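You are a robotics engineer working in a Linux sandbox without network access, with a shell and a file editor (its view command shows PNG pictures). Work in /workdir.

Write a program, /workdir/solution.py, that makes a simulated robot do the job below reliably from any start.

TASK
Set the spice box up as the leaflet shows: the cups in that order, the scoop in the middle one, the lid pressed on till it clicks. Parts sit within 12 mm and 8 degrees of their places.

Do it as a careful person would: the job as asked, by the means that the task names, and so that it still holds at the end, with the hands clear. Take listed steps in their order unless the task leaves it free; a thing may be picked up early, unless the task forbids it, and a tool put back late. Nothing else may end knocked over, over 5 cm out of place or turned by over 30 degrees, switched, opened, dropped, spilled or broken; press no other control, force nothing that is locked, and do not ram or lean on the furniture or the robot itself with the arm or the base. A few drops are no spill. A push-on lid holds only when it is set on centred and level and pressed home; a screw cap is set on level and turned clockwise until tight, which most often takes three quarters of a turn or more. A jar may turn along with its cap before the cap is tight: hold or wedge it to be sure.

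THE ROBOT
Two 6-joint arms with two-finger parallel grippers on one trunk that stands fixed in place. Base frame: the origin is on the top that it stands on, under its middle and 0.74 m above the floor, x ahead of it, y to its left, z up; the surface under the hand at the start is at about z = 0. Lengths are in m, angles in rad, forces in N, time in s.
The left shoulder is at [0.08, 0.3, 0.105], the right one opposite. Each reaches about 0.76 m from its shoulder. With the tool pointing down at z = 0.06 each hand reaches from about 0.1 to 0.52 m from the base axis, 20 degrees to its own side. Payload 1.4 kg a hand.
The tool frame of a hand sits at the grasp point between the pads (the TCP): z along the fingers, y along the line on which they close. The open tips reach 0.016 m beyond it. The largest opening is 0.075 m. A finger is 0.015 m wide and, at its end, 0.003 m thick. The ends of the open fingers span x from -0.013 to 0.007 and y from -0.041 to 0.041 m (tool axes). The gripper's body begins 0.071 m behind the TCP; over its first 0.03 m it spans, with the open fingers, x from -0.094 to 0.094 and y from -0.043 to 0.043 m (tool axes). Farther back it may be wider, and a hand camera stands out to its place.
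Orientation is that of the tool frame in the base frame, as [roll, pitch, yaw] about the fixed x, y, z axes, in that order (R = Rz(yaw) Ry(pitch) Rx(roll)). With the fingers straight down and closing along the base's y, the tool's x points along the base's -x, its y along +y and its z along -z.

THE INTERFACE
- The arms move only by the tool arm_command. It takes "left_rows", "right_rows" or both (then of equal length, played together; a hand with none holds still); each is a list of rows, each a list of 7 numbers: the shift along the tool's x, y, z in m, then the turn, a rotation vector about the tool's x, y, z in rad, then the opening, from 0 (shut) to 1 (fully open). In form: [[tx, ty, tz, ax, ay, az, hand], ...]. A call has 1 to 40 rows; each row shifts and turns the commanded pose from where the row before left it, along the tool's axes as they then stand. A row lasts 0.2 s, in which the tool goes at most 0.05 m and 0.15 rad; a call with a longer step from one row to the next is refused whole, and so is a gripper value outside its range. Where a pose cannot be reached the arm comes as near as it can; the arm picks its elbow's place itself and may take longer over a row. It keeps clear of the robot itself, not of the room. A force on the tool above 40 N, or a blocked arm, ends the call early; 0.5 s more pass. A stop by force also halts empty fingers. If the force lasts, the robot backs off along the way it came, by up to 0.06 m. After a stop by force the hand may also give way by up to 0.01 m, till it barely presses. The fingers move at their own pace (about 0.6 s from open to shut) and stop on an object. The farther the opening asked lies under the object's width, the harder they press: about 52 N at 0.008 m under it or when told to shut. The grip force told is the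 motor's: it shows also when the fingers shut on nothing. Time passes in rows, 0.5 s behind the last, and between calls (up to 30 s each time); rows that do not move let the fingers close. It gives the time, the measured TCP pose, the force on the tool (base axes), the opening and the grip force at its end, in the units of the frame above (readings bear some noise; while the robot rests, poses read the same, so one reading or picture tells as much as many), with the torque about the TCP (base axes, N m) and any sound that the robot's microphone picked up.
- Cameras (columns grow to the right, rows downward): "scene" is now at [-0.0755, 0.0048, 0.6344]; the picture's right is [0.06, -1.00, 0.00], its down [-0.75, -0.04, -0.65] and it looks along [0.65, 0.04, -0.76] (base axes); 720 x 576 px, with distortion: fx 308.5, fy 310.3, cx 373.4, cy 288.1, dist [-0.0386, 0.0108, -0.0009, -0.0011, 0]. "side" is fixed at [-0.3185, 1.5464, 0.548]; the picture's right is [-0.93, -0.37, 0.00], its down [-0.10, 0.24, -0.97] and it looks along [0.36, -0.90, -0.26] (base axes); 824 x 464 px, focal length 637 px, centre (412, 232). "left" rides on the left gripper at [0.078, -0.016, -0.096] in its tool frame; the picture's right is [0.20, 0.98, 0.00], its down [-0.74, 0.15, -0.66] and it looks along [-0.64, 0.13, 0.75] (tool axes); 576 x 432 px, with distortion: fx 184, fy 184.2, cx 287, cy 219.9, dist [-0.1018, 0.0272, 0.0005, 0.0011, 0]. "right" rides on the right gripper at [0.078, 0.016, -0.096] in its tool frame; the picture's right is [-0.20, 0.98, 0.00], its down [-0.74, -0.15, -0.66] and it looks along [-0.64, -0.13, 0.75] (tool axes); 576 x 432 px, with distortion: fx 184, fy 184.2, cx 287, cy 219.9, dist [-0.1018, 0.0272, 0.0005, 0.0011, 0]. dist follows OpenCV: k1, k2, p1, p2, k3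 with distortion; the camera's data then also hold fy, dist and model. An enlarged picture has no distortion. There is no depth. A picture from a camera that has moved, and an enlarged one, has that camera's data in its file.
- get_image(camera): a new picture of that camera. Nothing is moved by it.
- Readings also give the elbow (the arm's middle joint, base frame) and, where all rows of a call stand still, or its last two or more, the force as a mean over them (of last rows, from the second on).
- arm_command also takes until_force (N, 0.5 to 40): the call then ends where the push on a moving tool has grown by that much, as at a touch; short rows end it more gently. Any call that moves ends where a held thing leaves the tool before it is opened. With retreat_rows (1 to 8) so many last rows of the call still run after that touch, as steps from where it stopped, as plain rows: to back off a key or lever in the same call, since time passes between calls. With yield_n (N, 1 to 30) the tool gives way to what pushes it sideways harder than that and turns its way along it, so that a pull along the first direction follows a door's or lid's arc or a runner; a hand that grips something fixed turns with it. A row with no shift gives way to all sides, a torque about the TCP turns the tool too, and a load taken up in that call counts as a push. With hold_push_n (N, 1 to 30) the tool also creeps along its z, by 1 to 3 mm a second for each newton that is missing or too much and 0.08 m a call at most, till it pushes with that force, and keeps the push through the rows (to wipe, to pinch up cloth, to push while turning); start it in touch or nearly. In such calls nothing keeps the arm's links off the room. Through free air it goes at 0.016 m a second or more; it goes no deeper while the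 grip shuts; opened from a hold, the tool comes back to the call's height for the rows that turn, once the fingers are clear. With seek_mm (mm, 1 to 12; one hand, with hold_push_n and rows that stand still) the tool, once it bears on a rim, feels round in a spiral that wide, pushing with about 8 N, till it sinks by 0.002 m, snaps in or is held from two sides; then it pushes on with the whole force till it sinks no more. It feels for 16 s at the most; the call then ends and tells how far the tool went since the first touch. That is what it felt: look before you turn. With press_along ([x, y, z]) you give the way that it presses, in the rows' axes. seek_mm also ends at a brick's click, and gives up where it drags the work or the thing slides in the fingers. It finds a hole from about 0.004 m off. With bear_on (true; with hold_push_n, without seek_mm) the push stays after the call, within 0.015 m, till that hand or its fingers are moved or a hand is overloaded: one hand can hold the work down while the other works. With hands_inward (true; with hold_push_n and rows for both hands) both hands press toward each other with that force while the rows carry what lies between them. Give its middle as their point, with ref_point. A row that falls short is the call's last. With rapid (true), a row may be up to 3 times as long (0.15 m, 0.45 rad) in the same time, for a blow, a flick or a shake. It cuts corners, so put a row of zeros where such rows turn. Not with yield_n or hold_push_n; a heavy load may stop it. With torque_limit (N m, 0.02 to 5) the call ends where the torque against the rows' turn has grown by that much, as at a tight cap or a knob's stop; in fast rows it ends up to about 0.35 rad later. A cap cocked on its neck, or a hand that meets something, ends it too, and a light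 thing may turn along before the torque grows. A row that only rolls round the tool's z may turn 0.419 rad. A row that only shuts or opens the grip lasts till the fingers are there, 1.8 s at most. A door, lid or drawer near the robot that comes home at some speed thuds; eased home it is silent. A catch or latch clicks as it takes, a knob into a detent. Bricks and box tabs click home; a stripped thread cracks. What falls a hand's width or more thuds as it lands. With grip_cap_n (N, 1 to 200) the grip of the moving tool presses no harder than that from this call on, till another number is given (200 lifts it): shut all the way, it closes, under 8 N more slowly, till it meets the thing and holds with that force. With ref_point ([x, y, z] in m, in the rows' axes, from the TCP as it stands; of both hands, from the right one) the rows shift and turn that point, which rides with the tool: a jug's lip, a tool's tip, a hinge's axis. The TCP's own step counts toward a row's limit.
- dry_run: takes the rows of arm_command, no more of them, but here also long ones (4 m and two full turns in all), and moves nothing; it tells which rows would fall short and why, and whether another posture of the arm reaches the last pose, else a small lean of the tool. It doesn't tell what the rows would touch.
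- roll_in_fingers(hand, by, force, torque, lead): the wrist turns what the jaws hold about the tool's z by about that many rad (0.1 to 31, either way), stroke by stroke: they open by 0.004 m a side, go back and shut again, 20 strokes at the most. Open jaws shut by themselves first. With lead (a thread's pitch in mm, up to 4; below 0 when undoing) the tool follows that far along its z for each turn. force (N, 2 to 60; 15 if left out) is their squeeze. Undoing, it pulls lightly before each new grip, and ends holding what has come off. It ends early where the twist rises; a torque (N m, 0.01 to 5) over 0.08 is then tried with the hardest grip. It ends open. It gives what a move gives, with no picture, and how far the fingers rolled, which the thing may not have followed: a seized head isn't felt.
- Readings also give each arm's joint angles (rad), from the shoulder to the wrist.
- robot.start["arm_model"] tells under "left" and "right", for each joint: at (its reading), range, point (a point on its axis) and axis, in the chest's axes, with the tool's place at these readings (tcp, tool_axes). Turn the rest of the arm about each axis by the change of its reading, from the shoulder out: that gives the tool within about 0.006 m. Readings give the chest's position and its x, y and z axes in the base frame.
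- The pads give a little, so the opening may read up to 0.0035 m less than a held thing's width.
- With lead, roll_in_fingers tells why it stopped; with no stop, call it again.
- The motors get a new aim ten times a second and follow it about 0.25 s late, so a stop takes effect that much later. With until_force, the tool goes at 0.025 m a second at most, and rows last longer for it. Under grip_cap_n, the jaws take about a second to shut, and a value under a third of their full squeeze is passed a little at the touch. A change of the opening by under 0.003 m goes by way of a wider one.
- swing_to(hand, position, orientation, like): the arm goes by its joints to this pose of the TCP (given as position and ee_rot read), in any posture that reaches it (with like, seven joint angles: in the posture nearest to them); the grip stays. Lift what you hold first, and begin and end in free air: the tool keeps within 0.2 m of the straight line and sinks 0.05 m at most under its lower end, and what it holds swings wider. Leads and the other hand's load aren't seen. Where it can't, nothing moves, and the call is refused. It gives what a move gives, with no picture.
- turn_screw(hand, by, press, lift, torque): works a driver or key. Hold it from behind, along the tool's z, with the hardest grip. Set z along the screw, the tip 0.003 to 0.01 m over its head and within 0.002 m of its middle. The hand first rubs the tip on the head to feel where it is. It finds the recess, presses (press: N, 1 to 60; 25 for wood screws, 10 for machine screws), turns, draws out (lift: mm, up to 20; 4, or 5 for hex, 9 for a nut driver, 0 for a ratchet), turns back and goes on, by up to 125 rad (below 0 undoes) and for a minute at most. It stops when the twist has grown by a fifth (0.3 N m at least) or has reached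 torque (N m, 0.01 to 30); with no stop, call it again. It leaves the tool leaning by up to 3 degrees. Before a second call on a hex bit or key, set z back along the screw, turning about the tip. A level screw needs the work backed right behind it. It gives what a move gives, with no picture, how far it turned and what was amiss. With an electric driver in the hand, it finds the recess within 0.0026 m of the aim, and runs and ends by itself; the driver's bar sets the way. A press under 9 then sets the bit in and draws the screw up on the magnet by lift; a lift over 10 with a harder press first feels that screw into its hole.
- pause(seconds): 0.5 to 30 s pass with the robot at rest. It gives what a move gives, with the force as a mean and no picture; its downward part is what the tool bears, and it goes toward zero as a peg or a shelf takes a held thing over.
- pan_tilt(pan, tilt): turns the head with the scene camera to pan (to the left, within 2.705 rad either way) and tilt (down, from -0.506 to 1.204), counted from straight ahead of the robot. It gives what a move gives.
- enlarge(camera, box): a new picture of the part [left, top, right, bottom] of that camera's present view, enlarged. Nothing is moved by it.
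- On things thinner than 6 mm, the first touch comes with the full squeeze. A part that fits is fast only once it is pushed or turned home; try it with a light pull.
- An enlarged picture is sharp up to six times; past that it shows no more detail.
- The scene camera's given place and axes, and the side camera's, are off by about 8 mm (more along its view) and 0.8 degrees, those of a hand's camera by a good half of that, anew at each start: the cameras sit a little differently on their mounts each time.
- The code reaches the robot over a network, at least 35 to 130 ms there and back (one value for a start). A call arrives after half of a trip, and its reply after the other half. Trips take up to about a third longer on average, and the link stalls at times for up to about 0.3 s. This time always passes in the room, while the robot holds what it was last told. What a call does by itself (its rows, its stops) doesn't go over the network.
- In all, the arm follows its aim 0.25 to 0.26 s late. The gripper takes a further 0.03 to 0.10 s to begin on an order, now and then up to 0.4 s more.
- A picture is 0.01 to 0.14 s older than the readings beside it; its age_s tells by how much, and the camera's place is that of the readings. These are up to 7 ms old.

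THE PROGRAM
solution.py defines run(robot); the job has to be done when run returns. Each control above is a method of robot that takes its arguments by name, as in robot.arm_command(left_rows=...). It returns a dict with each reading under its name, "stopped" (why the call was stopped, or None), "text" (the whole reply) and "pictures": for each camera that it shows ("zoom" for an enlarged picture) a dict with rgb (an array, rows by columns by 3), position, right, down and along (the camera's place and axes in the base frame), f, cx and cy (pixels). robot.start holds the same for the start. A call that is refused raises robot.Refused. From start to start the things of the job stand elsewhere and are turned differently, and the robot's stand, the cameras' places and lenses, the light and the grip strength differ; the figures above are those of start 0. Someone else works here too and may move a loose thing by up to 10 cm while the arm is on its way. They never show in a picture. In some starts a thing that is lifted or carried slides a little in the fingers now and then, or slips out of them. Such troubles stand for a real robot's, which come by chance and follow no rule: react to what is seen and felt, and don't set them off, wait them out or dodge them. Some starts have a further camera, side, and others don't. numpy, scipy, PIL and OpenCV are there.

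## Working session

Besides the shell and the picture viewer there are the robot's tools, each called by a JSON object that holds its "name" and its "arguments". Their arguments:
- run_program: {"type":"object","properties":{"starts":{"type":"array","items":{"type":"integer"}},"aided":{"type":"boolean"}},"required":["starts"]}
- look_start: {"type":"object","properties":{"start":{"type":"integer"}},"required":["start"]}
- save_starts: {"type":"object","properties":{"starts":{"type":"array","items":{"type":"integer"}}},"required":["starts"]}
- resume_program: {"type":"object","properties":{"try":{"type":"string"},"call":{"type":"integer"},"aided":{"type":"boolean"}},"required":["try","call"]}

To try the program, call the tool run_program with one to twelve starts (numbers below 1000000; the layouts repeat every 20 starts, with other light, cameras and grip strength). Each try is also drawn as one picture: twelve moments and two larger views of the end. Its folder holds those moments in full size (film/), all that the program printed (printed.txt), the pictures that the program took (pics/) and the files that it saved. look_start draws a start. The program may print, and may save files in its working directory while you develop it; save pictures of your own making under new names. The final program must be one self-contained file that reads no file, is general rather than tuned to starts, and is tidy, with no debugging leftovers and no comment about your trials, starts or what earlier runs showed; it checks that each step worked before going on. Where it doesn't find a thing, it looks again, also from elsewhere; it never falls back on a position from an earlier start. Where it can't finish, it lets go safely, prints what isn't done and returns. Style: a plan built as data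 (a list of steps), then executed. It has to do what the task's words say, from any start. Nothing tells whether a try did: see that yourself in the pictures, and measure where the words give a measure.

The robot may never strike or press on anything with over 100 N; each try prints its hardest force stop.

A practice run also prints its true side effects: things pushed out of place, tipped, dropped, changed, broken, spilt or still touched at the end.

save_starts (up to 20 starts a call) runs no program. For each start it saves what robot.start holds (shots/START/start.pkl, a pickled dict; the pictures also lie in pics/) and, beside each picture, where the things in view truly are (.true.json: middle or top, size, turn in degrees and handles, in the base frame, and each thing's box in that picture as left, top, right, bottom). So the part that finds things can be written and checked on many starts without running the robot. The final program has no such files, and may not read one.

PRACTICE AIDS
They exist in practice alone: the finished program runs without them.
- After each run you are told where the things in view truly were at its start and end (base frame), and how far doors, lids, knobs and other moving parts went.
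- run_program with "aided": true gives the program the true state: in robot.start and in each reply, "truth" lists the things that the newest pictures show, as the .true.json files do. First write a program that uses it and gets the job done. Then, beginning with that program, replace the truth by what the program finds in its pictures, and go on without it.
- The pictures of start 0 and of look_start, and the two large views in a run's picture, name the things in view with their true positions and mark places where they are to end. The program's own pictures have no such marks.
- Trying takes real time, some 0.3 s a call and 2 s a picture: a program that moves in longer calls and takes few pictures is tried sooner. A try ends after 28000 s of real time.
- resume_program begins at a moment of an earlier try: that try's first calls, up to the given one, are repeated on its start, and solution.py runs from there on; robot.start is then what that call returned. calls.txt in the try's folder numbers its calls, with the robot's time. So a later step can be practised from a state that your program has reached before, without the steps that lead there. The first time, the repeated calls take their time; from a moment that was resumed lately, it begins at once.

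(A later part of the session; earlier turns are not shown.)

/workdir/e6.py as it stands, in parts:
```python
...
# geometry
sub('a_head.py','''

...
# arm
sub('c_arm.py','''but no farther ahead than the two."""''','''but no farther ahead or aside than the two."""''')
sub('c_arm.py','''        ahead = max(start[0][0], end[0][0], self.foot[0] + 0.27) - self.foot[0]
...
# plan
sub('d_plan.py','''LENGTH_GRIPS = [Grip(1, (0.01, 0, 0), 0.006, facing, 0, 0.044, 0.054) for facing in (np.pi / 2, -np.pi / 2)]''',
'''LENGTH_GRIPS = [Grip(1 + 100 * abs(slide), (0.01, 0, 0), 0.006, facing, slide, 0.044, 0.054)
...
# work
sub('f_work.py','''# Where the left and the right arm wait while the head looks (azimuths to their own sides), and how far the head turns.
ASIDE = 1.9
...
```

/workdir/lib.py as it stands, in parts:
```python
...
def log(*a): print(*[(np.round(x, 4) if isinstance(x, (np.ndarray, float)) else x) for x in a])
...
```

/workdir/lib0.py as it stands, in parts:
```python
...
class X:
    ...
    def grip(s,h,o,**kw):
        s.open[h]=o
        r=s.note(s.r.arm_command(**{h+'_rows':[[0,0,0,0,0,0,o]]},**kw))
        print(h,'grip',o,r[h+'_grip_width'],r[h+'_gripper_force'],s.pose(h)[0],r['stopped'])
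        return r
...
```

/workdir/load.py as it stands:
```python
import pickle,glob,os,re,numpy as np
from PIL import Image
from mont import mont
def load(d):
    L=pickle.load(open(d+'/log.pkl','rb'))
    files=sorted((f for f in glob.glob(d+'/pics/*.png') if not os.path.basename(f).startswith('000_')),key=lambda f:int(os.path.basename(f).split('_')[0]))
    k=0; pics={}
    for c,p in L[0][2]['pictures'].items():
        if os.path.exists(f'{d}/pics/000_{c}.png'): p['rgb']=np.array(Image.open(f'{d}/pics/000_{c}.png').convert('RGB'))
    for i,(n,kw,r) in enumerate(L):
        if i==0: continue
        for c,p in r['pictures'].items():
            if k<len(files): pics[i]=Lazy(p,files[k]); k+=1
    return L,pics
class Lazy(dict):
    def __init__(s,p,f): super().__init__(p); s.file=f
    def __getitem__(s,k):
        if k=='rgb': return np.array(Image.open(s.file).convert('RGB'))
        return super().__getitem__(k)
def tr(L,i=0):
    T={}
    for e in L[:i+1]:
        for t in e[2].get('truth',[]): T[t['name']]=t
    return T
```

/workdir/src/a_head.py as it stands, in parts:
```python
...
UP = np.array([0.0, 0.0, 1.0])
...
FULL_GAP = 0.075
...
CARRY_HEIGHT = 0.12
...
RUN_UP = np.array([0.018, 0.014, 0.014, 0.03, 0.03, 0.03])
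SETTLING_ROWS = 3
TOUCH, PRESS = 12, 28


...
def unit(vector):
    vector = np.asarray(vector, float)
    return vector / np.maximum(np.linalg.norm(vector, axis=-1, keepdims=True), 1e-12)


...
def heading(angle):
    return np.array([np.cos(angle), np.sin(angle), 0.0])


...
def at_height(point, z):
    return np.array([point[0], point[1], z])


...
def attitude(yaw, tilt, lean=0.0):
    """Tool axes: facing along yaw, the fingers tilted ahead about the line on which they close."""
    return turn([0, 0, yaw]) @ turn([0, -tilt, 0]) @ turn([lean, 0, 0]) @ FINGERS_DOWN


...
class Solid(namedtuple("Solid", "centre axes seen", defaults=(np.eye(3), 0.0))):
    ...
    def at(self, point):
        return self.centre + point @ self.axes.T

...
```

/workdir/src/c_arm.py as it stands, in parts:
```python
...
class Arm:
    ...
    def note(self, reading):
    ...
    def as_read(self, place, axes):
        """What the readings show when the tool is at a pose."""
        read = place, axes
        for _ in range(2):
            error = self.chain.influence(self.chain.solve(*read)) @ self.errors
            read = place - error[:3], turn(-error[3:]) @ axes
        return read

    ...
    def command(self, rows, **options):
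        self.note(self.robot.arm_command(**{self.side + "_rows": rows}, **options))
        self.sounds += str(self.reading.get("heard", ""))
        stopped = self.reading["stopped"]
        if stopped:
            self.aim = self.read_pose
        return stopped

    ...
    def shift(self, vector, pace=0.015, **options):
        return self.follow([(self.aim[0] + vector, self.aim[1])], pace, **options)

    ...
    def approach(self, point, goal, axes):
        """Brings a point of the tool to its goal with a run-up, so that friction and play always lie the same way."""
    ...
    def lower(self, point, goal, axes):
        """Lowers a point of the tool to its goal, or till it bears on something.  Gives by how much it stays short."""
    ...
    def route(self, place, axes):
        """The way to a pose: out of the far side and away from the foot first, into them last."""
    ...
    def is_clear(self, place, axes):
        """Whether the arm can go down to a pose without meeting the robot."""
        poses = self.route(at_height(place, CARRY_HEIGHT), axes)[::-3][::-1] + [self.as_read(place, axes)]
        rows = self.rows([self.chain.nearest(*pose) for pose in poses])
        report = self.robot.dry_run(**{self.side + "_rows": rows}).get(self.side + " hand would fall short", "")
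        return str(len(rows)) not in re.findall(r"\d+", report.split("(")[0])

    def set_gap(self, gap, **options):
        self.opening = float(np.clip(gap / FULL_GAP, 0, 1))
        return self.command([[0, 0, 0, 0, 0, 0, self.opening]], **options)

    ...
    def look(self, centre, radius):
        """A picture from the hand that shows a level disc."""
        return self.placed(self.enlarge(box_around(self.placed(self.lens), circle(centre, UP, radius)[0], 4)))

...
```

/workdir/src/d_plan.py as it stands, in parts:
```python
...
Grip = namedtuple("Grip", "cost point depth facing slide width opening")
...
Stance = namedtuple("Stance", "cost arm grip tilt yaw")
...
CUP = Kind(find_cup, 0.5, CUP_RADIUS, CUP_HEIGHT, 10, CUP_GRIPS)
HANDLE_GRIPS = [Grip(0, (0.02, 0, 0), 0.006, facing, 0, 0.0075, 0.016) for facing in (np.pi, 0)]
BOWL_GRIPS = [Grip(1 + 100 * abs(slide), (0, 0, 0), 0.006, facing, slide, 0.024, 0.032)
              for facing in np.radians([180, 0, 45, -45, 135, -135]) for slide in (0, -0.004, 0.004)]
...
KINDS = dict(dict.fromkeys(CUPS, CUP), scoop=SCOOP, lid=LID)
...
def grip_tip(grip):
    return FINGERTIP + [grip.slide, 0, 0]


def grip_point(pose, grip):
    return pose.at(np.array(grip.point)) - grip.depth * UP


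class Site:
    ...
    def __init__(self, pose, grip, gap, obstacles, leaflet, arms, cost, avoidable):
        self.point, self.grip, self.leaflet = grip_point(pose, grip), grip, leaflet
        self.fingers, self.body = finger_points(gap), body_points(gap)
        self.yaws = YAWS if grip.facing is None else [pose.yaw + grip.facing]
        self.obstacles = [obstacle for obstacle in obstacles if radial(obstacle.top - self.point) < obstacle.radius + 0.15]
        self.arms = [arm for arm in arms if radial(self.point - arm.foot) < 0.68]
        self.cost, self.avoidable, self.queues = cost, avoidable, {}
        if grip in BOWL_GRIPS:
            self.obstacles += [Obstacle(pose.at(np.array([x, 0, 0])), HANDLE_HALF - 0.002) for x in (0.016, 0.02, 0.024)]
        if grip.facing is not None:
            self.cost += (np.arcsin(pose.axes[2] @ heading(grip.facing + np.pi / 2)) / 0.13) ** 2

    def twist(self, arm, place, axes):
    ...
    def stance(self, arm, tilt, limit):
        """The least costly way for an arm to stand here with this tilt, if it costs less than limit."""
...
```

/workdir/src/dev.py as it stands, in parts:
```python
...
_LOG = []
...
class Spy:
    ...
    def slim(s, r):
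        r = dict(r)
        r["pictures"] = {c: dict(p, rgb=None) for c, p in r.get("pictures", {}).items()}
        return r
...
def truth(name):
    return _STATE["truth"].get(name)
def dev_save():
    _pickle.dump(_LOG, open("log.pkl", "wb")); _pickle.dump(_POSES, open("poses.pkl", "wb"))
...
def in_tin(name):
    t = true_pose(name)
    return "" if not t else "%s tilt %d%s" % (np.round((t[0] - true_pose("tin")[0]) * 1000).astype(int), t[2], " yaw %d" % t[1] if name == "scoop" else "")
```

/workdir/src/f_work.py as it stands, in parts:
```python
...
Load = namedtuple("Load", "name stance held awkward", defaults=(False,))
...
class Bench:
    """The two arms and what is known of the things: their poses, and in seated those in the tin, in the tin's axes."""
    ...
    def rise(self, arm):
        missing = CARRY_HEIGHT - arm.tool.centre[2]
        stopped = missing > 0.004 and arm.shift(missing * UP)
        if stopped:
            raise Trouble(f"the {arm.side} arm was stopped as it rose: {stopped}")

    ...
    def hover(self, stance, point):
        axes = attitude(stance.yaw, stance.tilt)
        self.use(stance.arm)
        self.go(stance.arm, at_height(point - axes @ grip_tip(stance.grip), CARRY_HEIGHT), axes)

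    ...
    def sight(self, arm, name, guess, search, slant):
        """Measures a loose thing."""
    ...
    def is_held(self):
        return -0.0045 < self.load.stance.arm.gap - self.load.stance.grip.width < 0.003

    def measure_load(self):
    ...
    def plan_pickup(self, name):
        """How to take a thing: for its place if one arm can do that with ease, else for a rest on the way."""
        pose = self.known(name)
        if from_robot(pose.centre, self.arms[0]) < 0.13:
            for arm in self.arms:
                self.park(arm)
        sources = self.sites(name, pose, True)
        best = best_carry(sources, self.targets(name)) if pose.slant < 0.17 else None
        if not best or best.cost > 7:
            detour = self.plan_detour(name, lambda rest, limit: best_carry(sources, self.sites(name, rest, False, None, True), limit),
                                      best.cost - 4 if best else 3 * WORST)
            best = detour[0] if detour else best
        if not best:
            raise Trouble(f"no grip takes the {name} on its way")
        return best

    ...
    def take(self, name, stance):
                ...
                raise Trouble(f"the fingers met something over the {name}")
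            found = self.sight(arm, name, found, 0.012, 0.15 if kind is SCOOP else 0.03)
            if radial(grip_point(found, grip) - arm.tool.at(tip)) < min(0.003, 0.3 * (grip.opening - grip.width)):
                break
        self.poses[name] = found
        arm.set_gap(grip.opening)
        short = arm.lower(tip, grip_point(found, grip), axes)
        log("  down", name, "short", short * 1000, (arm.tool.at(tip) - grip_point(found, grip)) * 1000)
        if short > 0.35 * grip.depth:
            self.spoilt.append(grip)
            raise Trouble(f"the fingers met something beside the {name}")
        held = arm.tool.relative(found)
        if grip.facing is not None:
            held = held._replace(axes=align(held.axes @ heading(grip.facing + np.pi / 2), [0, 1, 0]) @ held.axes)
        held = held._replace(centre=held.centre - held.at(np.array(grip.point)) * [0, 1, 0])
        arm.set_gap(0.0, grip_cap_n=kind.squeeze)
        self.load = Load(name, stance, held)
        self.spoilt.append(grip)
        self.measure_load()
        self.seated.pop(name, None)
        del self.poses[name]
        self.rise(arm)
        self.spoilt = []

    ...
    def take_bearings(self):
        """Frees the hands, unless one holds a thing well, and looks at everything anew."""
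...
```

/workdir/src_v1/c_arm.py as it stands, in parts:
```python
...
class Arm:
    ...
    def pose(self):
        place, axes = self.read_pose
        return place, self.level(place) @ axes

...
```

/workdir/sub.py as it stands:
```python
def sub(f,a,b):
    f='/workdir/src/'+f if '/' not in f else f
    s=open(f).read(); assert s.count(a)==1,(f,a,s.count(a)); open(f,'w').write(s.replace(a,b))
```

```bash
cd /workdir && cat t18.py; for d in 022_start13 022_start1 024_start10; do echo $d; grep -E "TAKE|held|left the tool" runs/$d/log.txt | grep -v scoop | sed -E 's/Grip\(cost=[0-9.]+, point=\(0, 0, 0\), //; s/facing=None, //; s/ true.*//' | cut -c1-120 | head -24; done
```

```text
import sys
from load import *
d=sys.argv[1]; L,p=load(d)
for i in range(int(sys.argv[2]),int(sys.argv[3])):
    n,kw,r=L[i]
    side='left' if 'left_rows' in kw else 'right' if 'right_rows' in kw else None
    if side:
        rows=np.array(kw[side+'_rows'])
        print(i,n,len(rows),'sum',np.round(rows[:,:3].sum(0),4),'open',rows[-1,6].round(3),{k:v for k,v in kw.items() if 'rows' not in k})
        if n=='arm_command': print('    t',r['t'],r[side+'_position'],r[side+'_ee_rot'],'F',r[side+'_ft_force'],'gap',r[side+'_grip_width'],'gf',r[side+'_gripper_force'],r.get('heard'),r['stopped'])
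    else: print(i,n,kw)
    if len(sys.argv)>4:
        for t in r.get('truth',[]):
            if sys.argv[4] in t['name']: print('      TRUE',t['centre'],t['yaw'],t['tilt'])
022_start13
[23 19s] TAKE turmeric left cost 1.9 tilt 30 yaw -10 depth=0.012, slide=0, width=0.055, opening=0.072)
[35 72s]     held turmeric 0.865 gap 55.4 [-0.41  0.32  0.21] [-0.45  0.33  0.  ]
[39 80s]     held turmeric 0.719 gap 55.4 [-0.    0.04  0.09] [-0.1  -0.09 -0.  ]
[41 84s]     held turmeric 0.688 gap 55.4 [-0.03 -0.07  0.05] [ 0.1 -0.   0. ]
[44 86s]     held turmeric 0.677 gap 55.4 [-0.21 -0.01  0.18] [ 0. -0.  0.]
[50 94s] TAKE chilli right cost 0.1 tilt 20 yaw 40 depth=0.012, slide=0.004, width=0.055, opening=0.072)
[65 131s]     held chilli 0.885 gap 55.3 [ 1.99 -0.44  0.37] [ 0.72 -0.36  0.  ]
[69 137s]     held chilli 0.906 gap 55.3 [-0.04  0.07  0.09] [-0.17 -0.18 -0.  ]
[71 142s]     held chilli 0.896 gap 55.3 [ 0.03 -0.01 -0.  ] [-0.04  0.02 -0.  ]
[74 144s]     held chilli 0.885 gap 55.3 [ 0.    0.01 -0.01] [-0.06 -0.04  0.  ]
[82 163s] TAKE coconut right cost 0.8 tilt 14 yaw 80 depth=0.012, slide=0.004, width=0.055, opening=0.072)
[93 185s]     held coconut 0.938 gap 54.5 [ 0.71 -0.61 -1.02] [-0.09  0.24 -0.  ]
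[97 192s]     held coconut 0.802 gap 54.5 [ 0.57  0.06 -0.05] [ 1.21 -0.27 -0.  ]
[99 196s]     held coconut 0.75 gap 54.5 [ 0.14  0.11 -0.17] [-0.22 -0.11  0.  ]
[102 198s]     held coconut 0.781 gap 54.5 [ 0.01 -0.08  0.  ] [ 0.09  0.19 -0.  ]
[105 200s]     held coconut 0.75 gap 54.5 [-0.04 -0.01  0.07] [0.   0.03 0.  ]
[108 203s]     held coconut 0.76 gap 54.5 [-0.01  0.01  0.  ] [ 0.01 -0.05  0.  ]
[111 205s]     held coconut 0.76 gap 54.5 [-0.01 -0.01  0.  ] [-0.   -0.01  0.  ]
[114 207s]     held coconut 0.792 gap 54.5 [ 0.01  0.05 -0.01] [-0.02 -0.07  0.  ]
[122 226s] TAKE mustard right cost 0.1 tilt 20 yaw 70 depth=0.012, slide=0.004, width=0.055, opening=0.072)
[131 246s]     held mustard 0.833 gap 55.3 [ 1.58 -0.5  -1.64] [ 0.42 -0.28  0.  ]
[136 254s]     held mustard 0.812 gap 55.3 [ 0.1  -0.03 -0.13] [ 0.07  0.09 -0.  ]
[138 258s]     held mustard 0.844 gap 55.3 [-0.02 -0.02  0.03] [ 0.01  0.06 -0.  ]
[141 260s]     held mustard 0.812 gap 55.3 [ 0.02 -0.01 -0.01] [0.03 0.07 0.  ]
022_start1
[24 19s] TAKE turmeric left cost 0.0 tilt 20 yaw -10 depth=0.012, slide=0.004, width=0.055, opening=0.072)
[35 48s]     held turmeric 0.885 gap 55.9 [ 1.78  0.39 -1.94] [-0.01 -0.75  0.  ]
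[39 54s]     held turmeric 0.979 gap 55.8 [0.05 0.18 1.61] [-0.35 -0.32 -0.  ]
[41 58s]     held turmeric 0.948 gap 55.8 [ 0.08 -0.11 -0.04] [0.09 0.04 0.  ]
[44 60s]     held turmeric 0.958 gap 55.8 [-0.04  0.03  0.03] [-0.04 -0.01  0.  ]
[51 70s] TAKE chilli left cost 0.3 tilt 20 yaw -20 depth=0.012, slide=0.004, width=0.055, opening=0.072)
[59 84s]     held chilli 0.896 gap 55.4 [ 2.89  0.38 -0.63] [-0.18 -0.56 -0.  ]
[63 90s]     held chilli 0.896 gap 55.4 [ 0.03  0.06 -0.03] [-0.07 -0.03 -0.  ]
[65 96s]     held chilli 0.885 gap 55.4 [ 0.08  0.01 -0.1 ] [ 0.01  0.09 -0.  ]
[68 98s]     held chilli 0.885 gap 55.4 [ 0.01 -0.03  0.01] [0.03 0.   0.  ]
[71 100s]     held chilli 0.885 gap 55.4 [ 0.01  0.   -0.01] [ 0.02  0.03 -0.  ]
[74 102s]     held chilli 0.896 gap 55.4 [ 0.01  0.01 -0.02] [-0.01 -0.01 -0.  ]
[77 105s]     held chilli 0.896 gap 55.4 [-0.02 -0.01  0.03] [ 0.01 -0.03 -0.  ]
[89 128s] TAKE coconut left cost 0.5 tilt 20 yaw -30 depth=0.012, slide=0.004, width=0.055, opening=0.072)
[97 142s]     held coconut 0.896 gap 54.8 [ 0.64  0.43 -1.63] [-0.24 -1.06  0.  ]
[101 149s]     held coconut 0.875 gap 54.8 [ 0.42 -0.04 -0.5 ] [-0.97 -1.56  0.  ]
[103 155s]     held coconut 0.854 gap 54.8 [0.01 0.05 0.04] [ 0.03 -0.02 -0.  ]
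[106 157s]     held coconut 0.865 gap 54.8 [ 0.04 -0.07 -0.06] [ 0.12 -0.04  0.  ]
[109 160s]     held coconut 0.854 gap 54.8 [-0.07  0.07  0.09] [-0.1   0.01  0.  ]
[112 162s]     held coconut 0.865 gap 54.8 [-0.   -0.    0.01] [ 0.   -0.01  0.  ]
[134 184s] TAKE mustard left cost 3.7 tilt 25 yaw -130 depth=0.012, slide=0.004, width=0.055, opening=0.072)
[143 204s]     held mustard 0.906 gap 55.9 [-0.41  0.27 -0.16] [ 0.27 -0.72 -0.  ]
[147 210s]     held mustard 0.917 gap 55.3 [-0.04 -0.02  0.43] [-0.06  0.03  0.  ]
[149 216s]     held mustard 0.896 gap 55.3 [ 0.04  0.02 -0.06] [ 0.02 -0.01 -0.  ]
024_start10
[25 26s] TAKE turmeric left cost 6.6 tilt 35 yaw -30 depth=0.012, slide=-0.004, width=0.055, opening=0.072)
[37 71s]     held turmeric 0.698 gap 55.9 [ 1.86 -0.13 -1.88] [-0.1  -0.35 -0.  ]
[40 81s]     held turmeric 0.708 gap 55.9 [-1.21  0.06  1.42] [ 0.02 -0.4  -0.  ]
[48 106s] TAKE turmeric right cost 0.0 tilt 20 yaw 60 depth=0.012, slide=0.004, width=0.055, opening=0.072)
[62 132s]     held turmeric 0.802 gap 55.5 [-0.22 -0.66 -0.59] [ 0.86 -0.12 -0.  ]
[66 137s]     held turmeric 0.823 gap 55.5 [ 0.42  0.27 -0.46] [-0.28 -0.29 -0.  ]
[68 141s]     held turmeric 0.844 gap 55.5 [-0.08 -0.16  0.15] [ 0.05  0.15 -0.  ]
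[71 143s]     held turmeric 0.865 gap 55.5 [ 0.01  0.01 -0.02] [-0.01 -0.01  0.  ]
[84 162s] TAKE chilli right cost 0.3 tilt 14 yaw 100 depth=0.012, slide=0.004, width=0.055, opening=0.072)
[93 182s]     held chilli 1.0 gap 55.5 [-1.27 -0.81  0.22] [ 0.01 -0.08 -0.  ]
[97 189s]     held chilli 1.0 gap 55.5 [ 0.07  0.05 -0.06] [-0.14 -0.01  0.  ]
[99 194s]     held chilli 0.979 gap 55.5 [ 0.09 -0.01 -0.07] [-0.08  0.   -0.  ]
[102 196s]     held chilli 0.99 gap 55.5 [-0.01 -0.    0.01] [-0.   -0.01 -0.  ]
[105 198s]     held chilli 1.0 gap 55.5 [-0.01 -0.01  0.01] [ 0.01 -0.02 -0.  ]
[112 209s] TAKE coconut right cost 0.7 tilt 20 yaw 30 depth=0.012, slide=0.004, width=0.055, opening=0.072)
[120 222s]     held coconut 0.938 gap 55.7 [ 0.47 -0.56 -0.03] [-0.02  0.77  0.  ]
[124 229s]     held coconut 0.917 gap 55.7 [-0.01  0.01 -0.01] [-0.04  0.05  0.  ]
[126 234s]     held coconut 0.906 gap 55.7 [ 0.1   0.07 -0.13] [-0.06  0.06  0.  ]
[129 236s]     held coconut 0.885 gap 55.7 [ 0.01 -0.02  0.07] [-0.04  0.03  0.  ]
[132 239s]     held coconut 0.896 gap 55.7 [ 0.03  0.01 -0.03] [ 0.01  0.02 -0.  ]
[135 241s]     held coconut 0.896 gap 55.7 [-0.    0.01 -0.  ] [-0.01 -0.01  0.  ]
[141 250s] TAKE mustard right cost 0.3 tilt 25 yaw 50 depth=0.012, slide=0.004, width=0.055, opening=0.072)
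[149 266s]     held mustard 0.875 gap 55.4 [ 0.6  -0.79 -0.13] [0.5  0.38 0.  ]
[153 271s]     held mustard 0.802 gap 55.4 [ 0.72  0.03 -0.4 ] [ 0.53 -0.31 -0.  ]
```

```bash
cd /workdir && python t18.py runs/024_start18 574 581 scoop 2>&1 | cut -c1-230 | grep -v TRUE; python t18.py runs/024_start18 646 650 scoop | cut -c1-200;  awk '/TAKE scoop/{f=1} f' runs/024_start0/log.txt | grep -v -E "survey|SURVEY|changed by" | cut -c1-200 | head -24
```

```text
574 dry_run 11 sum [0.3049 0.4722 0.0789] open 0.505 {}
575 arm_command 33 sum [ 0.1372  0.5682 -0.0141] open 0.72 {}
    t 685.5 [0.1844, -0.4103, 0.1226] [-3.117, 0.438, 3.054] F [0.8, -0.1, 0.3] gap 0.0539 gf 0.0 None None
576 enlarge {'camera': 'right', 'box': [177, 29, 363, 168]}
577 arm_command 12 sum [0.041  0.0087 0.071 ] open 0.72 {}
    t 690.0 [0.1774, -0.3997, 0.0591] [-3.129, 0.442, 3.073] F [0.9, -1.0, 1.9] gap 0.0539 gf 0.1 None None
578 enlarge {'camera': 'right', 'box': [205, 112, 334, 209]}
579 arm_command 7 sum [ 0.006  -0.0023  0.0174] open 0.72 {}
    t 691.6 [0.1774, -0.3997, 0.059] [-3.129, 0.442, 3.073] F [1.4, -0.7, 2.3] gap 0.0539 gf 0.1 None None
580 arm_command 1 sum [0. 0. 0.] open 0.799 {}
    t 692.6 [0.1771, -0.4001, 0.0583] [-3.127, 0.443, 3.081] F [1.5, -1.1, 1.3] gap 0.0598 gf 0.0 None None
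646 arm_command 1 sum [0. 0. 0.] open 0.427 {}
    t 738.5 [0.1865, -0.4047, 0.0452] [-3.136, 0.262, 1.48] F [0.3, -0.3, -0.8] gap 0.0329 gf 0.0 None None
      TRUE [0.192, -0.401, 0.006] 84.0 37
647 arm_command 5 sum [0.0061 0.0003 0.0197] open 0.427 {'until_force': 12}
    t 740.5 [0.1871, -0.4057, 0.0248] [3.136, 0.264, 1.48] F [1.6, -0.2, 1.2] gap 0.0329 gf 0.8 None None
      TRUE [0.192, -0.401, 0.006] 84.0 37
648 arm_command 1 sum [0. 0. 0.] open 0.0 {'grip_cap_n': 15}
    t 746.1 [0.1912, -0.406, 0.0247] [3.119, 0.252, 1.48] F [-1.4, 0.3, 3.0] gap 0.0151 gf 13.6 None None
      TRUE [0.192, -0.406, 0.009] 74.0 80
649 arm_command 10 sum [-0.0244 -0.0008 -0.0929] open 0.0 {}
    t 748.6 [0.1893, -0.4044, 0.1194] [-3.141, 0.251, 1.489] F [-1.4, -0.4, -1.2] gap 0.0002 gf 34.0 None None
      TRUE [0.139, -0.368, 0.006] -175.0 0
[315 488s] TAKE scoop right cost 29.9 tilt -15 yaw 4 Grip(cost=1.4, point=(0.01, 0, 0), depth=0.006, facing=-1.5707963267948966, slide=0.004, width=0.044, opening=0.054)
[318 525s]   sight scoop 0.9734075 [3.68 6.64 1.86] [-47.28   5.68] z 15.9 true [-14 -11   2] y95/94 t56/57
[320 530s]   sight scoop 0.98050284 [ 1.57  0.6  -0.23] [-47.25   5.49] z 15.6 true [-12 -11   2] y95/94 t56/57
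[322 533s]   sight scoop 0.9678552 [0.28 0.1  0.26] [-47.31   5.44] z 15.9 true [-12 -11   2] y95/94 t56/57
[325 538s]   down scoop short 9.219 [ 1.02 -0.53  9.22]
[325 538s] TROUBLE the fingers met something beside the scoop
[380 551s] TAKE scoop right cost 30.2 tilt -15 yaw 4 Grip(cost=1, point=(0.01, 0, 0), depth=0.006, facing=-1.5707963267948966, slide=0, width=0.044, opening=0.054)
[383 586s]   sight scoop 0.9608906 [4.15 6.51 1.8 ] [-47.06   5.79] z 15.8 true [-14 -11   2] y95/94 t56/57
[385 591s]   sight scoop 0.96706086 [ 1.26  0.87 -0.01] [-47.4    5.37] z 15.8 true [-12 -11   2] y95/94 t56/57
[387 594s]   sight scoop 0.9636075 [-0.08  0.12  0.11] [-47.31   5.39] z 15.9 true [-12 -10   2] y95/94 t56/57
[390 599s]   down scoop short 1.579 [-2.04 -0.07  1.58]
[392 600s]     held scoop 0.85655653 gap 43.0 [ 0.09 -0.05  0.41] [ 7.29 10.3  10.82] true [-10  -9   2] y94/93 t49/49
[393 606s] REST scoop [ 0.19 -0.02  0.01] -150.0 -240.0
[395 613s]     held scoop 0.93739223 gap 43.0 [-0.13  0.04  0.05] [0.88 0.41 0.69] true [ -7 -14   4] y-152/-152 t52/53
[399 621s]   touch at -0.302 [-0.8 -1.6  0.5] [ -8 -13  -1] y-150/-150 t49/49
[403 636s] TAKE scoop right cost 0.4 tilt 20 yaw 30 Grip(cost=0, point=(0.02, 0, 0), depth=0.006, facing=3.141592653589793, slide=0, width=0.0075, opening=0.016)
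[406 648s]   sight scoop 0.9776995 [-2.32 12.77  0.53] [ 0.   -0.56] z 14.5 true [-6 -8  3] y-132/-132
[408 655s]   sight scoop 0.9291787 [-1.99  2.14  0.39] [ 0.1  -0.21] z 14.9 true [-8 -6  3] y-132/-132
[410 659s]   sight scoop 0.9129841 [-0.39 -0.15  0.23] [ 0.13 -0.2 ] z 15.2 true [-9 -6  3] y-132/-132
[412 666s]   down scoop short -0.115 [-1.48 -0.02 -0.12]
[414 668s]     held scoop 0.381926 gap 6.9 [-0.73 -0.67  0.71] [-0.69  0.81 -1.48] true [-8 -6  3] y-134/-132
[415 672s] DELIVER scoop cost 0.2 yaw 91
[417 674s]   sight tin 2.604 [ 1.62  6.54 -2.91] [-0.52  0.69] 0.935
[418 674s]     held scoop 0.36375833 gap 6.9 [-1.78 -0.66  2.03] [-0.98  1.35  0.5 ] true [-7 -8 -1] y-89/-90 t3/2
```

```bash
cd /workdir && python - <<'EOF'
from lib import *
L,p=load('runs/024_start18')
ims=[cv2.resize(np.array(p[k]['rgb']),(480,360)) for k in (308,312,578)]
L,p=load('runs/024_start0')
ks=[k for k in p if L[k][0]=='enlarge' and L[k][1]['camera']=='right']
import re
t=open('runs/024_start0/log.txt').read()
ks=[int(m) for m in re.findall(r'\[(\d+) \d+s\]\s+(?:sight|held) scoop',t)]
print(ks)
ims+=[cv2.resize(np.array(p[k]['rgb']),(480,360)) for k in (ks[0],ks[3],ks[5])]
cv2.imwrite('/tmp/m.png',np.vstack([np.hstack(ims[:3]),np.hstack(ims[3:])])[...,::-1])
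EOF
```

```text
[318, 320, 322, 383, 385, 387, 392, 395, 406, 408, 410, 414, 418, 420, 423, 430]
```

View /tmp/m.png

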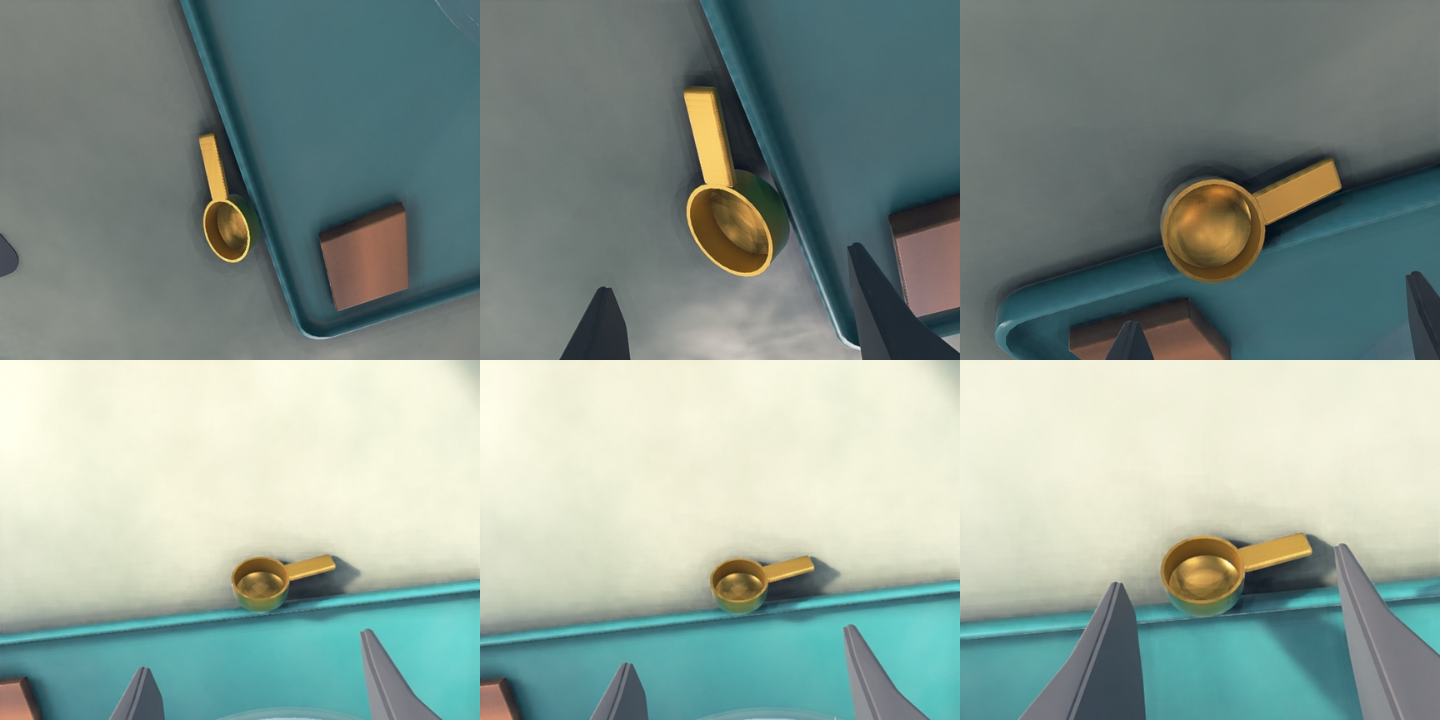

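```bash
cd /workdir && python - <<'EOF'
from load import *
L,p=load('runs/024_start18')
for k in range(566,575):
    if L[k][0]=='dry_run': print(k,len(L[k][1]['right_rows']),L[k][2]['text'][:260].replace('\n',' | '))
for k in (575,577,579): print(k,L[k][2]['text'][:900].replace('\n',' | '))
EOF
cat src/x_slip.py; cat replay.py; cat build.sh
```

```text
566 11 every row is in reach
567 11 every row is in reach
568 11 every row is in reach
569 11 right hand would fall short: row 11 (row 11: the arm would meet the robot's body; short by 0.009 m and 0.0 rad; no clear posture reaches the last pose from here; it does with the tool turned by [0.017, 0.262, 0.0] rad about the base axes)
570 11 right hand would fall short: row 11 (row 11: the arm would meet the robot's body; short by 0.021 m and 0.0 rad; no clear posture reaches the last pose from here; it does with the tool turned by [0.017, 0.262, 0.0] rad about the base axes)
571 11 every row is in reach
572 11 every row is in reach
573 11 right hand would fall short: row 11 (row 11: the arm would meet the robot's body; short by 0.034 m and 0.0 rad; no clear posture reaches the last pose from here; it does with the tool turned by [0.052, 0.524, -0.017] rad about the base axes)
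574 11 every row is in reach
575 t: 685.5 | left_position: [-0.2592, 0.6221, 0.1858] | left_ee_rot: [-3.103, 0.585, -0.723] | left_ft_force: [-0.5, -0.4, 0.4] | left_mean force: [0.55, -0.48, -0.32] | left_torque: [0.04, 0.0, -0.01] | left_grip_width: 0.0624 | left_gripper_force: 0.1 | left_joint angles: [-2.358, 0.354, 0.0, 1.227, 0.974, 1.566, 0.051] | left_elbow: [-0.0205, 0.3793, 0.3517] | right_position: [0.1844, -0.4103, 0.1226] | right_ee_rot: [-3.117, 0.438, 3.054] | right_ft_force: [0.8, -0.1, 0.3] | right_mean force: [0.53, -0.36, 0.95] | right_torque: [-0.02, 0.03, -0.01] | right_grip_width: 0.0539 | right_gripper_force: 0.0 | right_joint angles: [-0.834, -0.623, 0.0, 2.267, 1.15, 1.297, -0.691] | right_elbow: [-0.0302, -0.202, 0.3194] | right joints allow a turn about the tool's z of: [2.967, -1.396] | chest position: [-0.0, 0.0, 0.1049] | chest axes: [[1.0, 0.0, 0.0], [0.0, 1.0, 0.0], [0.0, 0.0, 1.0]] | head pan, tilt: [-0.183, 1.068]
577 t: 690.0 | left_position: [-0.2592, 0.6221, 0.1858] | left_ee_rot: [-3.103, 0.585, -0.723] | left_ft_force: [-0.2, -0.5, 0.3] | left_torque: [-0.01, 0.0, -0.01] | left_grip_width: 0.0624 | left_gripper_force: 0.1 | left_joint angles: [-2.358, 0.354, 0.0, 1.227, 0.974, 1.566, 0.051] | left_elbow: [-0.0205, 0.3793, 0.3517] | right_position: [0.1774, -0.3997, 0.0591] | right_ee_rot: [-3.129, 0.442, 3.073] | right_ft_force: [0.9, -1.0, 1.9] | right_torque: [0.09, 0.17, 0.06] | right_grip_width: 0.0539 | right_gripper_force: 0.1 | right_joint angles: [-0.838, -0.688, 0.0, 2.541, 0.951, 1.278, -0.717] | right_elbow: [-0.038, -0.1895, 0.3095] | right hand out of reach, approached as far as the arm can: row 7 (row 7: the arm would meet the robot's body; short by 0.011 m and 0.0 rad) | right joints allow a turn about the tool's z of: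 [0.0, -1.222] | chest position: [-0.0, 0.0, 0.1049] | chest axes: [[1.0, 0.0, 0.0], [0.0, 1.0, 0.0], [0
579 t: 691.6 | left_position: [-0.2592, 0.6221, 0.1858] | left_ee_rot: [-3.103, 0.585, -0.723] | left_ft_force: [-0.4, 0.0, -0.7] | left_torque: [-0.02, 0.01, 0.02] | left_grip_width: 0.0624 | left_gripper_force: 0.0 | left_joint angles: [-2.358, 0.354, 0.0, 1.227, 0.974, 1.566, 0.051] | left_elbow: [-0.0205, 0.3793, 0.3517] | right_position: [0.1774, -0.3997, 0.059] | right_ee_rot: [-3.129, 0.442, 3.073] | right_ft_force: [1.4, -0.7, 2.3] | right_torque: [0.15, 0.21, 0.04] | right_grip_width: 0.0539 | right_gripper_force: 0.1 | right_joint angles: [-0.838, -0.688, 0.0, 2.541, 0.951, 1.278, -0.717] | right_elbow: [-0.038, -0.1895, 0.3095] | right hand out of reach, approached as far as the arm can: row 1 (row 1: the arm would meet the robot's body; short by 0.007 m and 0.0 rad) | right joints allow a turn about the tool's z of: [0.0, -1.222] | chest position: [-0.0, 0.0, 0.1049] | chest axes: [[1.0, 0.0, 0.0], [0.0, 1.0, 0.0], [0.
def run(robot):
    def tr(r):
        for t in r.get("truth", []):
            if "mustard" in t["name"]: return t["centre"], t["yaw"], t["tilt"]
    def cmd(rows, **k):
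        r = robot.arm_command(left_rows=rows, **k)
        log(r["t"], r["left_position"], r["left_grip_width"], r["left_gripper_force"], tr(r), r.get("heard"), r["stopped"])
        return r
    up = np.array([-0.0414, 0.0003, -0.0669]) / 0.0787
    cmd([[*(-0.015 * up), 0, 0, 0, 0.96]] + [[0, 0, 0, 0, 0, 0, 0.96]] * 2); cmd([[0, 0, 0, 0, 0, 0, 0]], grip_cap_n=25)
    for k in range(8):
        if cmd([[*(0.01 * up), 0, 0, 0, 0]])["stopped"]: break
    for k in range(3): cmd([[0, 0, 0, 0, 0, 0, 0]])
import sys,os,shutil
from lib import Fake,load
d=os.path.abspath(sys.argv[1]); L,p=load(d); src=open(sys.argv[2] if len(sys.argv)>2 else d+'/solution.py').read()
w='/tmp/replay_'+os.path.basename(d); os.makedirs(w,exist_ok=True); os.chdir(w)
g={}; exec(compile(src,'solution','exec'),g); f=Fake(L,p); f.Refused=Exception; g['run'](f)
shutil.copy('poses.pkl',d)
#!/bin/bash
cd /workdir; cat src/[a-h]_*.py src/dev.py src/${1:-x_probe}.py > solution.py
```

```bash
cd /workdir && python - <<'EOF'
import pickle,glob,re,collections
for d in sorted(glob.glob('runs/02[24]_*'))+sorted(glob.glob('runs/018_*')):
    L=pickle.load(open(d+'/log.pkl','rb'))
    for i,(n,kw,r) in enumerate(L):
        for k in r:
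            if 'out of reach' in k: print(d[5:],i,len(list(kw.values())[0]),k[:5],r[k][:150], round(r['t']-[e[2]['t'] for e in L[:i] if 't' in e[2]][-1],1))
EOF
```

```text
024_start18 577 12 right row 7 (row 7: the arm would meet the robot's body; short by 0.011 m and 0.0 rad) 4.5
024_start18 579 7 right row 1 (row 1: the arm would meet the robot's body; short by 0.007 m and 0.0 rad) 1.6
```

```bash
cd /workdir && python - <<'EOF'
from sub import sub
sub('c_arm.py', '''        stopped = self.reading["stopped"]
''', '''        stopped = self.reading["stopped"] or self.reading.get(self.side + " hand out of reach, approached as far as the arm can")
''')
sub('c_arm.py', '''        poses = self.route(at_height(place, CARRY_HEIGHT), axes)[::-3][::-1] + [self.as_read(place, axes)]
''', '''        poses = self.route(at_height(place, CARRY_HEIGHT), axes)[::-3][::-1]
        poses += [self.as_read(place + above * UP, axes) for above in (0.06, 0.03, 0.0)]
''')
sub('c_arm.py', '''        return str(len(rows)) not in re.findall(r"\\d+", report.split("(")[0])
''', '''        return all(int(row) <= len(rows) - 3 for row in re.findall(r"\\d+", report.split("(")[0]))
''')
sub('d_plan.py', '''HANDLE_GRIPS = [Grip(0, (0.02, 0, 0), 0.006, facing, 0, 0.0075, 0.016) for facing in (np.pi, 0)]
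''', '''HANDLE_GRIPS = [Grip(cost, (x, 0, 0), 0.006, facing, 0, 0.0075, opening)
                for facing in (np.pi, 0) for cost, x, opening in ((0, 0.02, 0.016), (1, 0.022, 0.013))]
''')
sub('d_plan.py', '''            self.cost += (np.arcsin(pose.axes[2] @ heading(grip.facing + np.pi / 2)) / 0.13) ** 2
''', '''            self.cost += (grip.width * pose.axes[2] @ heading(grip.facing + np.pi / 2) / 0.003) ** 2
''')
sub('f_work.py', '''        return -0.0045 < self.load.stance.arm.gap - self.load.stance.grip.width < 0.003
''', '''        gap, width = self.load.stance.arm.gap, self.load.stance.grip.width
        return (0.001 if width < 0.01 else width - 0.0045) < gap < width + 0.003
''')
sub('f_work.py', '''        if short > 0.35 * grip.depth:
''', '''        if short > 0.35 * grip.depth and (found.centre - arm.tool.at(tip))[2] < 1.2 * grip.depth:
''')
sub('f_work.py', '''        self.load = Load(name, stance, held)
''', '''        self.load = Load(name, stance, held, found.slant > SLANTED)
''')
sub('f_work.py', '''if pose.slant < 0.17 else None''', '''if pose.slant < SLANTED else None''')
sub('a_head.py', '''SETTLING_ROWS = 3
''', '''SETTLING_ROWS = 3
SLANTED = 0.17
''')
EOF
cat > src/x_resume.py <<'EOF'
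_run = run
_init = Bench.__init__
def _resumed(self, robot):
    _init(self, robot)
    now = robot.pause(seconds=0.5)
    self.head = tuple(now["head pan, tilt"])
    for arm in self.arms:
        arm.note(now); arm.aim = arm.read_pose; arm.opening = min(1.0, arm.gap / FULL_GAP)
Bench.__init__ = _resumed
def run(robot):
    robot = Spy(robot)
    first = _pickle.load(open("/workdir/shots/%s/start.pkl" % open("/workdir/resume_start.txt").read().strip(), "rb"))
    robot.start = first
    _LOG[0] = ("start", {}, robot.slim(first))
    try:
        _run(robot)
        robot.get_image(camera="scene")
        log("END", *["%s %s" % (n[:4], in_tin(n)) for n in KINDS])
    finally:
        dev_save()
EOF
python t25.py 018_start18 015_start0 018_start7 018_start1 018_start10 2>&1 | cut -c1-200; sed -n 140,146p runs/024_start18/log.txt | cut -c1-150;  grep -n -B6 "TAKE scoop" runs/024_start0/log.txt | head -8 | cut -c1-120; sed -n 255,266p runs/024_start18/calls.txt | cut -c1-100
```

```text
  survey scoop 0.9525677 [ 0.1868 -0.4187  0.0225]
018_start18 [ 0.1908 -0.4245  0.014 ] [83.4654 40.7078] (np.float64(21.9), 'right', 14, 263, 0.0075, 180, 0) 3
    0.0075 180 0 ('right', -15, array([ 1.9,  0.3, 19.6,  0. ]), -1.5)
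    0.0075 180 0 ('right', -15, array([ 1.9,  0.3, 19.5,  0. ]), -1.5)
    0.024 180 0 ('right', 35, array([19.7,  0.3,  2. ,  0. ]), 1.3)
    0.024 180 -0.004 ('right', 25, array([19.7,  0.3,  0.9,  0. ]), 2.3)
    0.024 180 0.004 ('right', 40, array([19.7,  0.3,  1.9,  0. ]), 1.6)
    0.024 -135 0 ('right', -15, array([ 1.4,  0. , 19.4,  0. ]), -1.4)
    0.024 -135 -0.004 ('right', -15, array([ 1.4,  0. , 19.2,  0. ]), -1.3)
    0.024 -135 0.004 ('right', -15, array([ 1.4,  0. , 18.8,  0. ]), -1.2)
  survey scoop 0.95940244 [ 0.1993 -0.2996  0.0247]
015_start0 [ 0.2041 -0.3049  0.014 ] [94.4763 56.1043] (np.float64(6.7), 'right', 20, 274, 0.0075, 180, 0) 3
    0.0075 180 0 ('left', 40, array([3.8, 0. , 3.6, 0. ]), 1.0)
    0.0075 180 0 ('right', 25, array([3.8, 0.8, 1.1, 0. ]), 2.4)
    0.0075 0 0 ('right', -15, array([3.8, 0.7, 3.1, 0. ]), 0.9)
    0.0075 0 0 ('right', -15, array([3.8, 0.7, 1.2, 0. ]), 2.6)
  survey scoop 0.8787133 [ 0.3032 -0.336   0.0093]
018_start7 [ 0.3002 -0.3334  0.014 ] [92.6561  0.1635] (np.float64(3.6), 'right', 20, 273, 0.0075, 180, 0) 0
    0.0075 180 0 ('right', 25, array([0. , 0.6, 2.6, 0. ]), 0.8)
    0.0075 180 0 ('right', 25, array([0. , 0.7, 0.3, 0. ]), 2.9)
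    0.0075 0 0 ('right', -15, array([0. , 0.8, 3.3, 0. ]), 0.4)
    0.0075 0 0 ('right', -15, array([0. , 0.8, 0.6, 0. ]), 2.5)
    0.024 180 0 ('right', 20, array([ 0. ,  0.6, 18.4,  0. ]), -1.1)
    0.024 180 -0.004 ('right', -15, array([ 0. ,  0.6, 18.8,  0. ]), -1.2)
    0.024 180 0.004 ('right', -15, array([0. , 0.6, 0.5, 0. ]), 2.6)
    0.024 0 0 ('right', 35, array([0. , 0.9, 4. , 3.1]), 0.0)
    0.024 0 -0.004 ('right', 30, array([0. , 0.9, 1.2, 0. ]), 1.8)
    0.024 0 0.004 ('right', 30, array([0. , 0.9, 4. , 0. ]), 0.0)
    0.024 -45 0 ('right', 8, array([ 0. ,  0.3, 18.9,  0. ]), -1.2)
    0.024 -45 -0.004 ('right', 0, array([ 0. ,  0.3, 19.4,  0. ]), -1.5)
    0.024 -45 0.004 ('right', 35, array([ 0. ,  0.3, 19.1,  0. ]), -1.3)
    0.024 -135 0 ('right', 45, array([ 0. ,  0.1, 11.4,  0. ]), -0.5)
    0.024 -135 -0.004 ('right', 40, array([0. , 0.1, 3.8, 0. ]), 0.1)
    0.024 -135 0.004 ('right', 50, array([0. , 0.1, 7.4, 0. ]), -0.1)
    0.044 -90 0 ('right', -15, array([0., 0., 0., 0.]), 24.8)
    0.044 -90 -0.003 ('right', -15, array([0., 0., 0., 0.]), 25.2)
    0.044 -90 0.004 ('right', 8, array([0., 0., 0., 0.]), 24.8)
  survey scoop 0.954882 [ 0.2338 -0.3262 -0.0058]
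018_start1 [ 0.2234 -0.316   0.014 ] [52.071   5.8349] (np.float64(6.8), 'right', 0, -38, 0.044, -90, 0.004) 6
    0.0075 0 0 ('right', -15, array([ 0. ,  0.2, 14.8,  0. ]), -0.8)
    0.0075 0 0 ('right', -15, array([ 0. ,  0.2, 11.9,  0. ]), -0.6)
    0.024 0 0 ('right', 8, array([ 0. ,  0.3, 19.3,  0. ]), -1.3)
    0.024 0 -0.004 ('right', 8, array([ 0. ,  0.3, 19.7,  0. ]), -1.5)
    0.024 0 0.004 ('right', 0, array([ 0. ,  0.3, 19.3,  0. ]), -1.3)
    0.024 45 0 ('right', 25, array([ 0.3,  1. , 19. ,  0. ]), -1.2)
    0.024 45 -0.004 ('right', 25, array([ 0.3,  1. , 16.5,  0.1]), -0.9)
    0.024 45 0.004 ('right', 25, array([ 0.3,  1. , 19.3,  0. ]), -1.3)
    0.024 -45 0 ('right', -8, array([0.3, 0. , 5.5, 0. ]), 0.1)
    0.024 -45 -0.004 ('right', -15, array([0.3, 0. , 3.7, 0. ]), 0.6)
    0.024 -45 0.004 ('right', 8, array([0.3, 0. , 7.9, 0. ]), 0.4)
    0.024 -135 0 ('right', -15, array([ 0.3,  0.5, 19. ,  0. ]), -1.3)
    0.024 -135 -0.004 ('right', -8, array([ 0.3,  0.5, 19.5,  0. ]), -1.5)
    0.024 -135 0.004 ('right', -15, array([ 0.3,  0.5, 17.7,  0. ]), -1.0)
    0.044 -90 0 ('right', -15, array([2.2, 0.1, 9.9, 0. ]), -0.4)
    0.044 -90 -0.003 ('right', -15, array([ 2.2,  0.1, 17.6,  0. ]), -0.9)
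    0.044 -90 0.004 ('right', -15, array([2.2, 0.1, 0.8, 0. ]), 2.7)
  survey scoop 0.0 [0.5674 0.0091 0.0743]
Traceback (most recent call last):
  File "/workdir/t25.py", line 25, in <module>
    b,S=bench_at(d); sc=b.poses['scoop']; t0=time.time()
        ~~~~~~~~^^^
  File "/workdir/t25.py", line 15, in bench_at
    sc=S.scoop([]).get('scoop'); b.tray_rim=S.tray_rim(sc.centre); b.poses['scoop']=sc
                                                       ^^^^^^^^^
AttributeError: 'NoneType' object has no attribute 'centre'
[249 428s]   sight tin 2.5 [1.59 2.59 1.59] [-0.35 -0.49] -0.538
[249 428s]   SEATED cumin [-0.63 -1.82  0.  ] true [29 50 -4] tilt 0
[261 445s]   survey cups [0.98 0.93 0.92 1.   0.95 0.92 0.78] [0.14 0.07 0.19 0.05 0.09 0.1  0.06]
[262 445s]   survey lid 0.80353844 0.7838578 [ 0.34 -0.32  0.04]
[263 445s]   survey scoop 0.9021922 [ 0.19 -0.42  0.02]
[263 445s] SURVEY tin [-3 -7  0] turm [-1 -7  0] chil [-1 -7  0] coco [-1 -8  0] must [ 0 -8  0] pink [-2 -8  0] card [-2 -8  0] cumi [-3 -7  0] lid [
[306 445s] TAKE scoop right cost 23.8 tilt 20 yaw 264 Grip(cost=1, point=(0, 0, 0), depth=0.006, facing=np.float64(3.141592653589793), slide=0, width=
149-[260 471s]   sight tin 2.927 [1.98 2.   0.01] [-0.11 -0.1 ] 1.369
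150-[260 471s]   SEATED cumin [-0.39 -1.74  0.  ] true [28 51 -4] tilt 0
151-[272 488s]   survey cups [1.   1.   0.98 1.   0.99 0.96 0.93 0.65] [0.2  0.04 0.11 0.1  0.12 0.09 0.07]
152-[273 488s]   survey lid 0.8109068 0.7934629 [ 0.36 -0.3   0.05]
153-[274 488s]   survey scoop 0.95234287 [ 0.2  -0.3   0.03]
154-[274 488s] SURVEY tin [-11 -14   0] turm [ -9 -14   0] chil [ -9 -14   0] coco [ -9 -15   0] must [ -9 -16   0] pink
155:[315 488s] TAKE scoop right cost 29.9 tilt -15 yaw 4 Grip(cost=1.4, point=(0.01, 0, 0), depth=0.006, facing=-1.57079
--
255 445.6 s enlarge
256 445.6 s enlarge
257 445.7 s enlarge
258 445.8 s enlarge
259 448.2 s enlarge
260 448.5 s enlarge
261 448.8 s enlarge
262 450.9 s enlarge
263 452.0 s enlarge
264 455.4 s dry_run
265 455.4 s dry_run
266 455.5 s dry_run
```

```bash
cd /workdir && cat > src/x_drag.py <<'EOF'
exec(open("/workdir/src/x_resume.py").read())
def _run(robot):
    b = Bench(robot); b.take_bearings()
    arm = b.arms[1]; pose = b.poses["scoop"]
    grip = Grip(0, (0, 0, 0), 0.012, None, 0.001, 0.0, 0.0)
    stance = Stance(0, arm, grip, 0.35, pose.yaw + np.pi); tip = grip_tip(grip)
    b.hover(stance, grip_point(pose, grip))
    found = b.sight(arm, "scoop", pose, 0.03, 1.3)
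    axes = attitude(stance.yaw, stance.tilt)
    for _ in range(2):
        arm.approach(tip, found.centre + 0.02 * UP, axes)
        found = b.sight(arm, "scoop", found, 0.012, 0.15)
    arm.set_gap(0.0)
    away = unit(at_height(found.normal, 0))
    short = arm.lower(tip, grip_point(found, grip), axes)
    def show(w):
        t = truth("spice scoop"); log(w, (arm.tool.at(tip) - found.centre) * 1000, arm.force, t["centre"], t["yaw"], t["tilt"], truth("teal tray")["centre"])
    show("down"); arm.look(found.centre, 0.04)
    for k in range(4):
        arm.shift(0.008 * away, 0.008); arm.look(found.centre, 0.05); show("drag")
    b.rise(arm); arm.look(found.centre, 0.06); show("up")
EOF
echo 18 > resume_start.txt; ./build.sh x_drag; python -c "import solution"; rm -f log.txt
```

```text
(no output)
```

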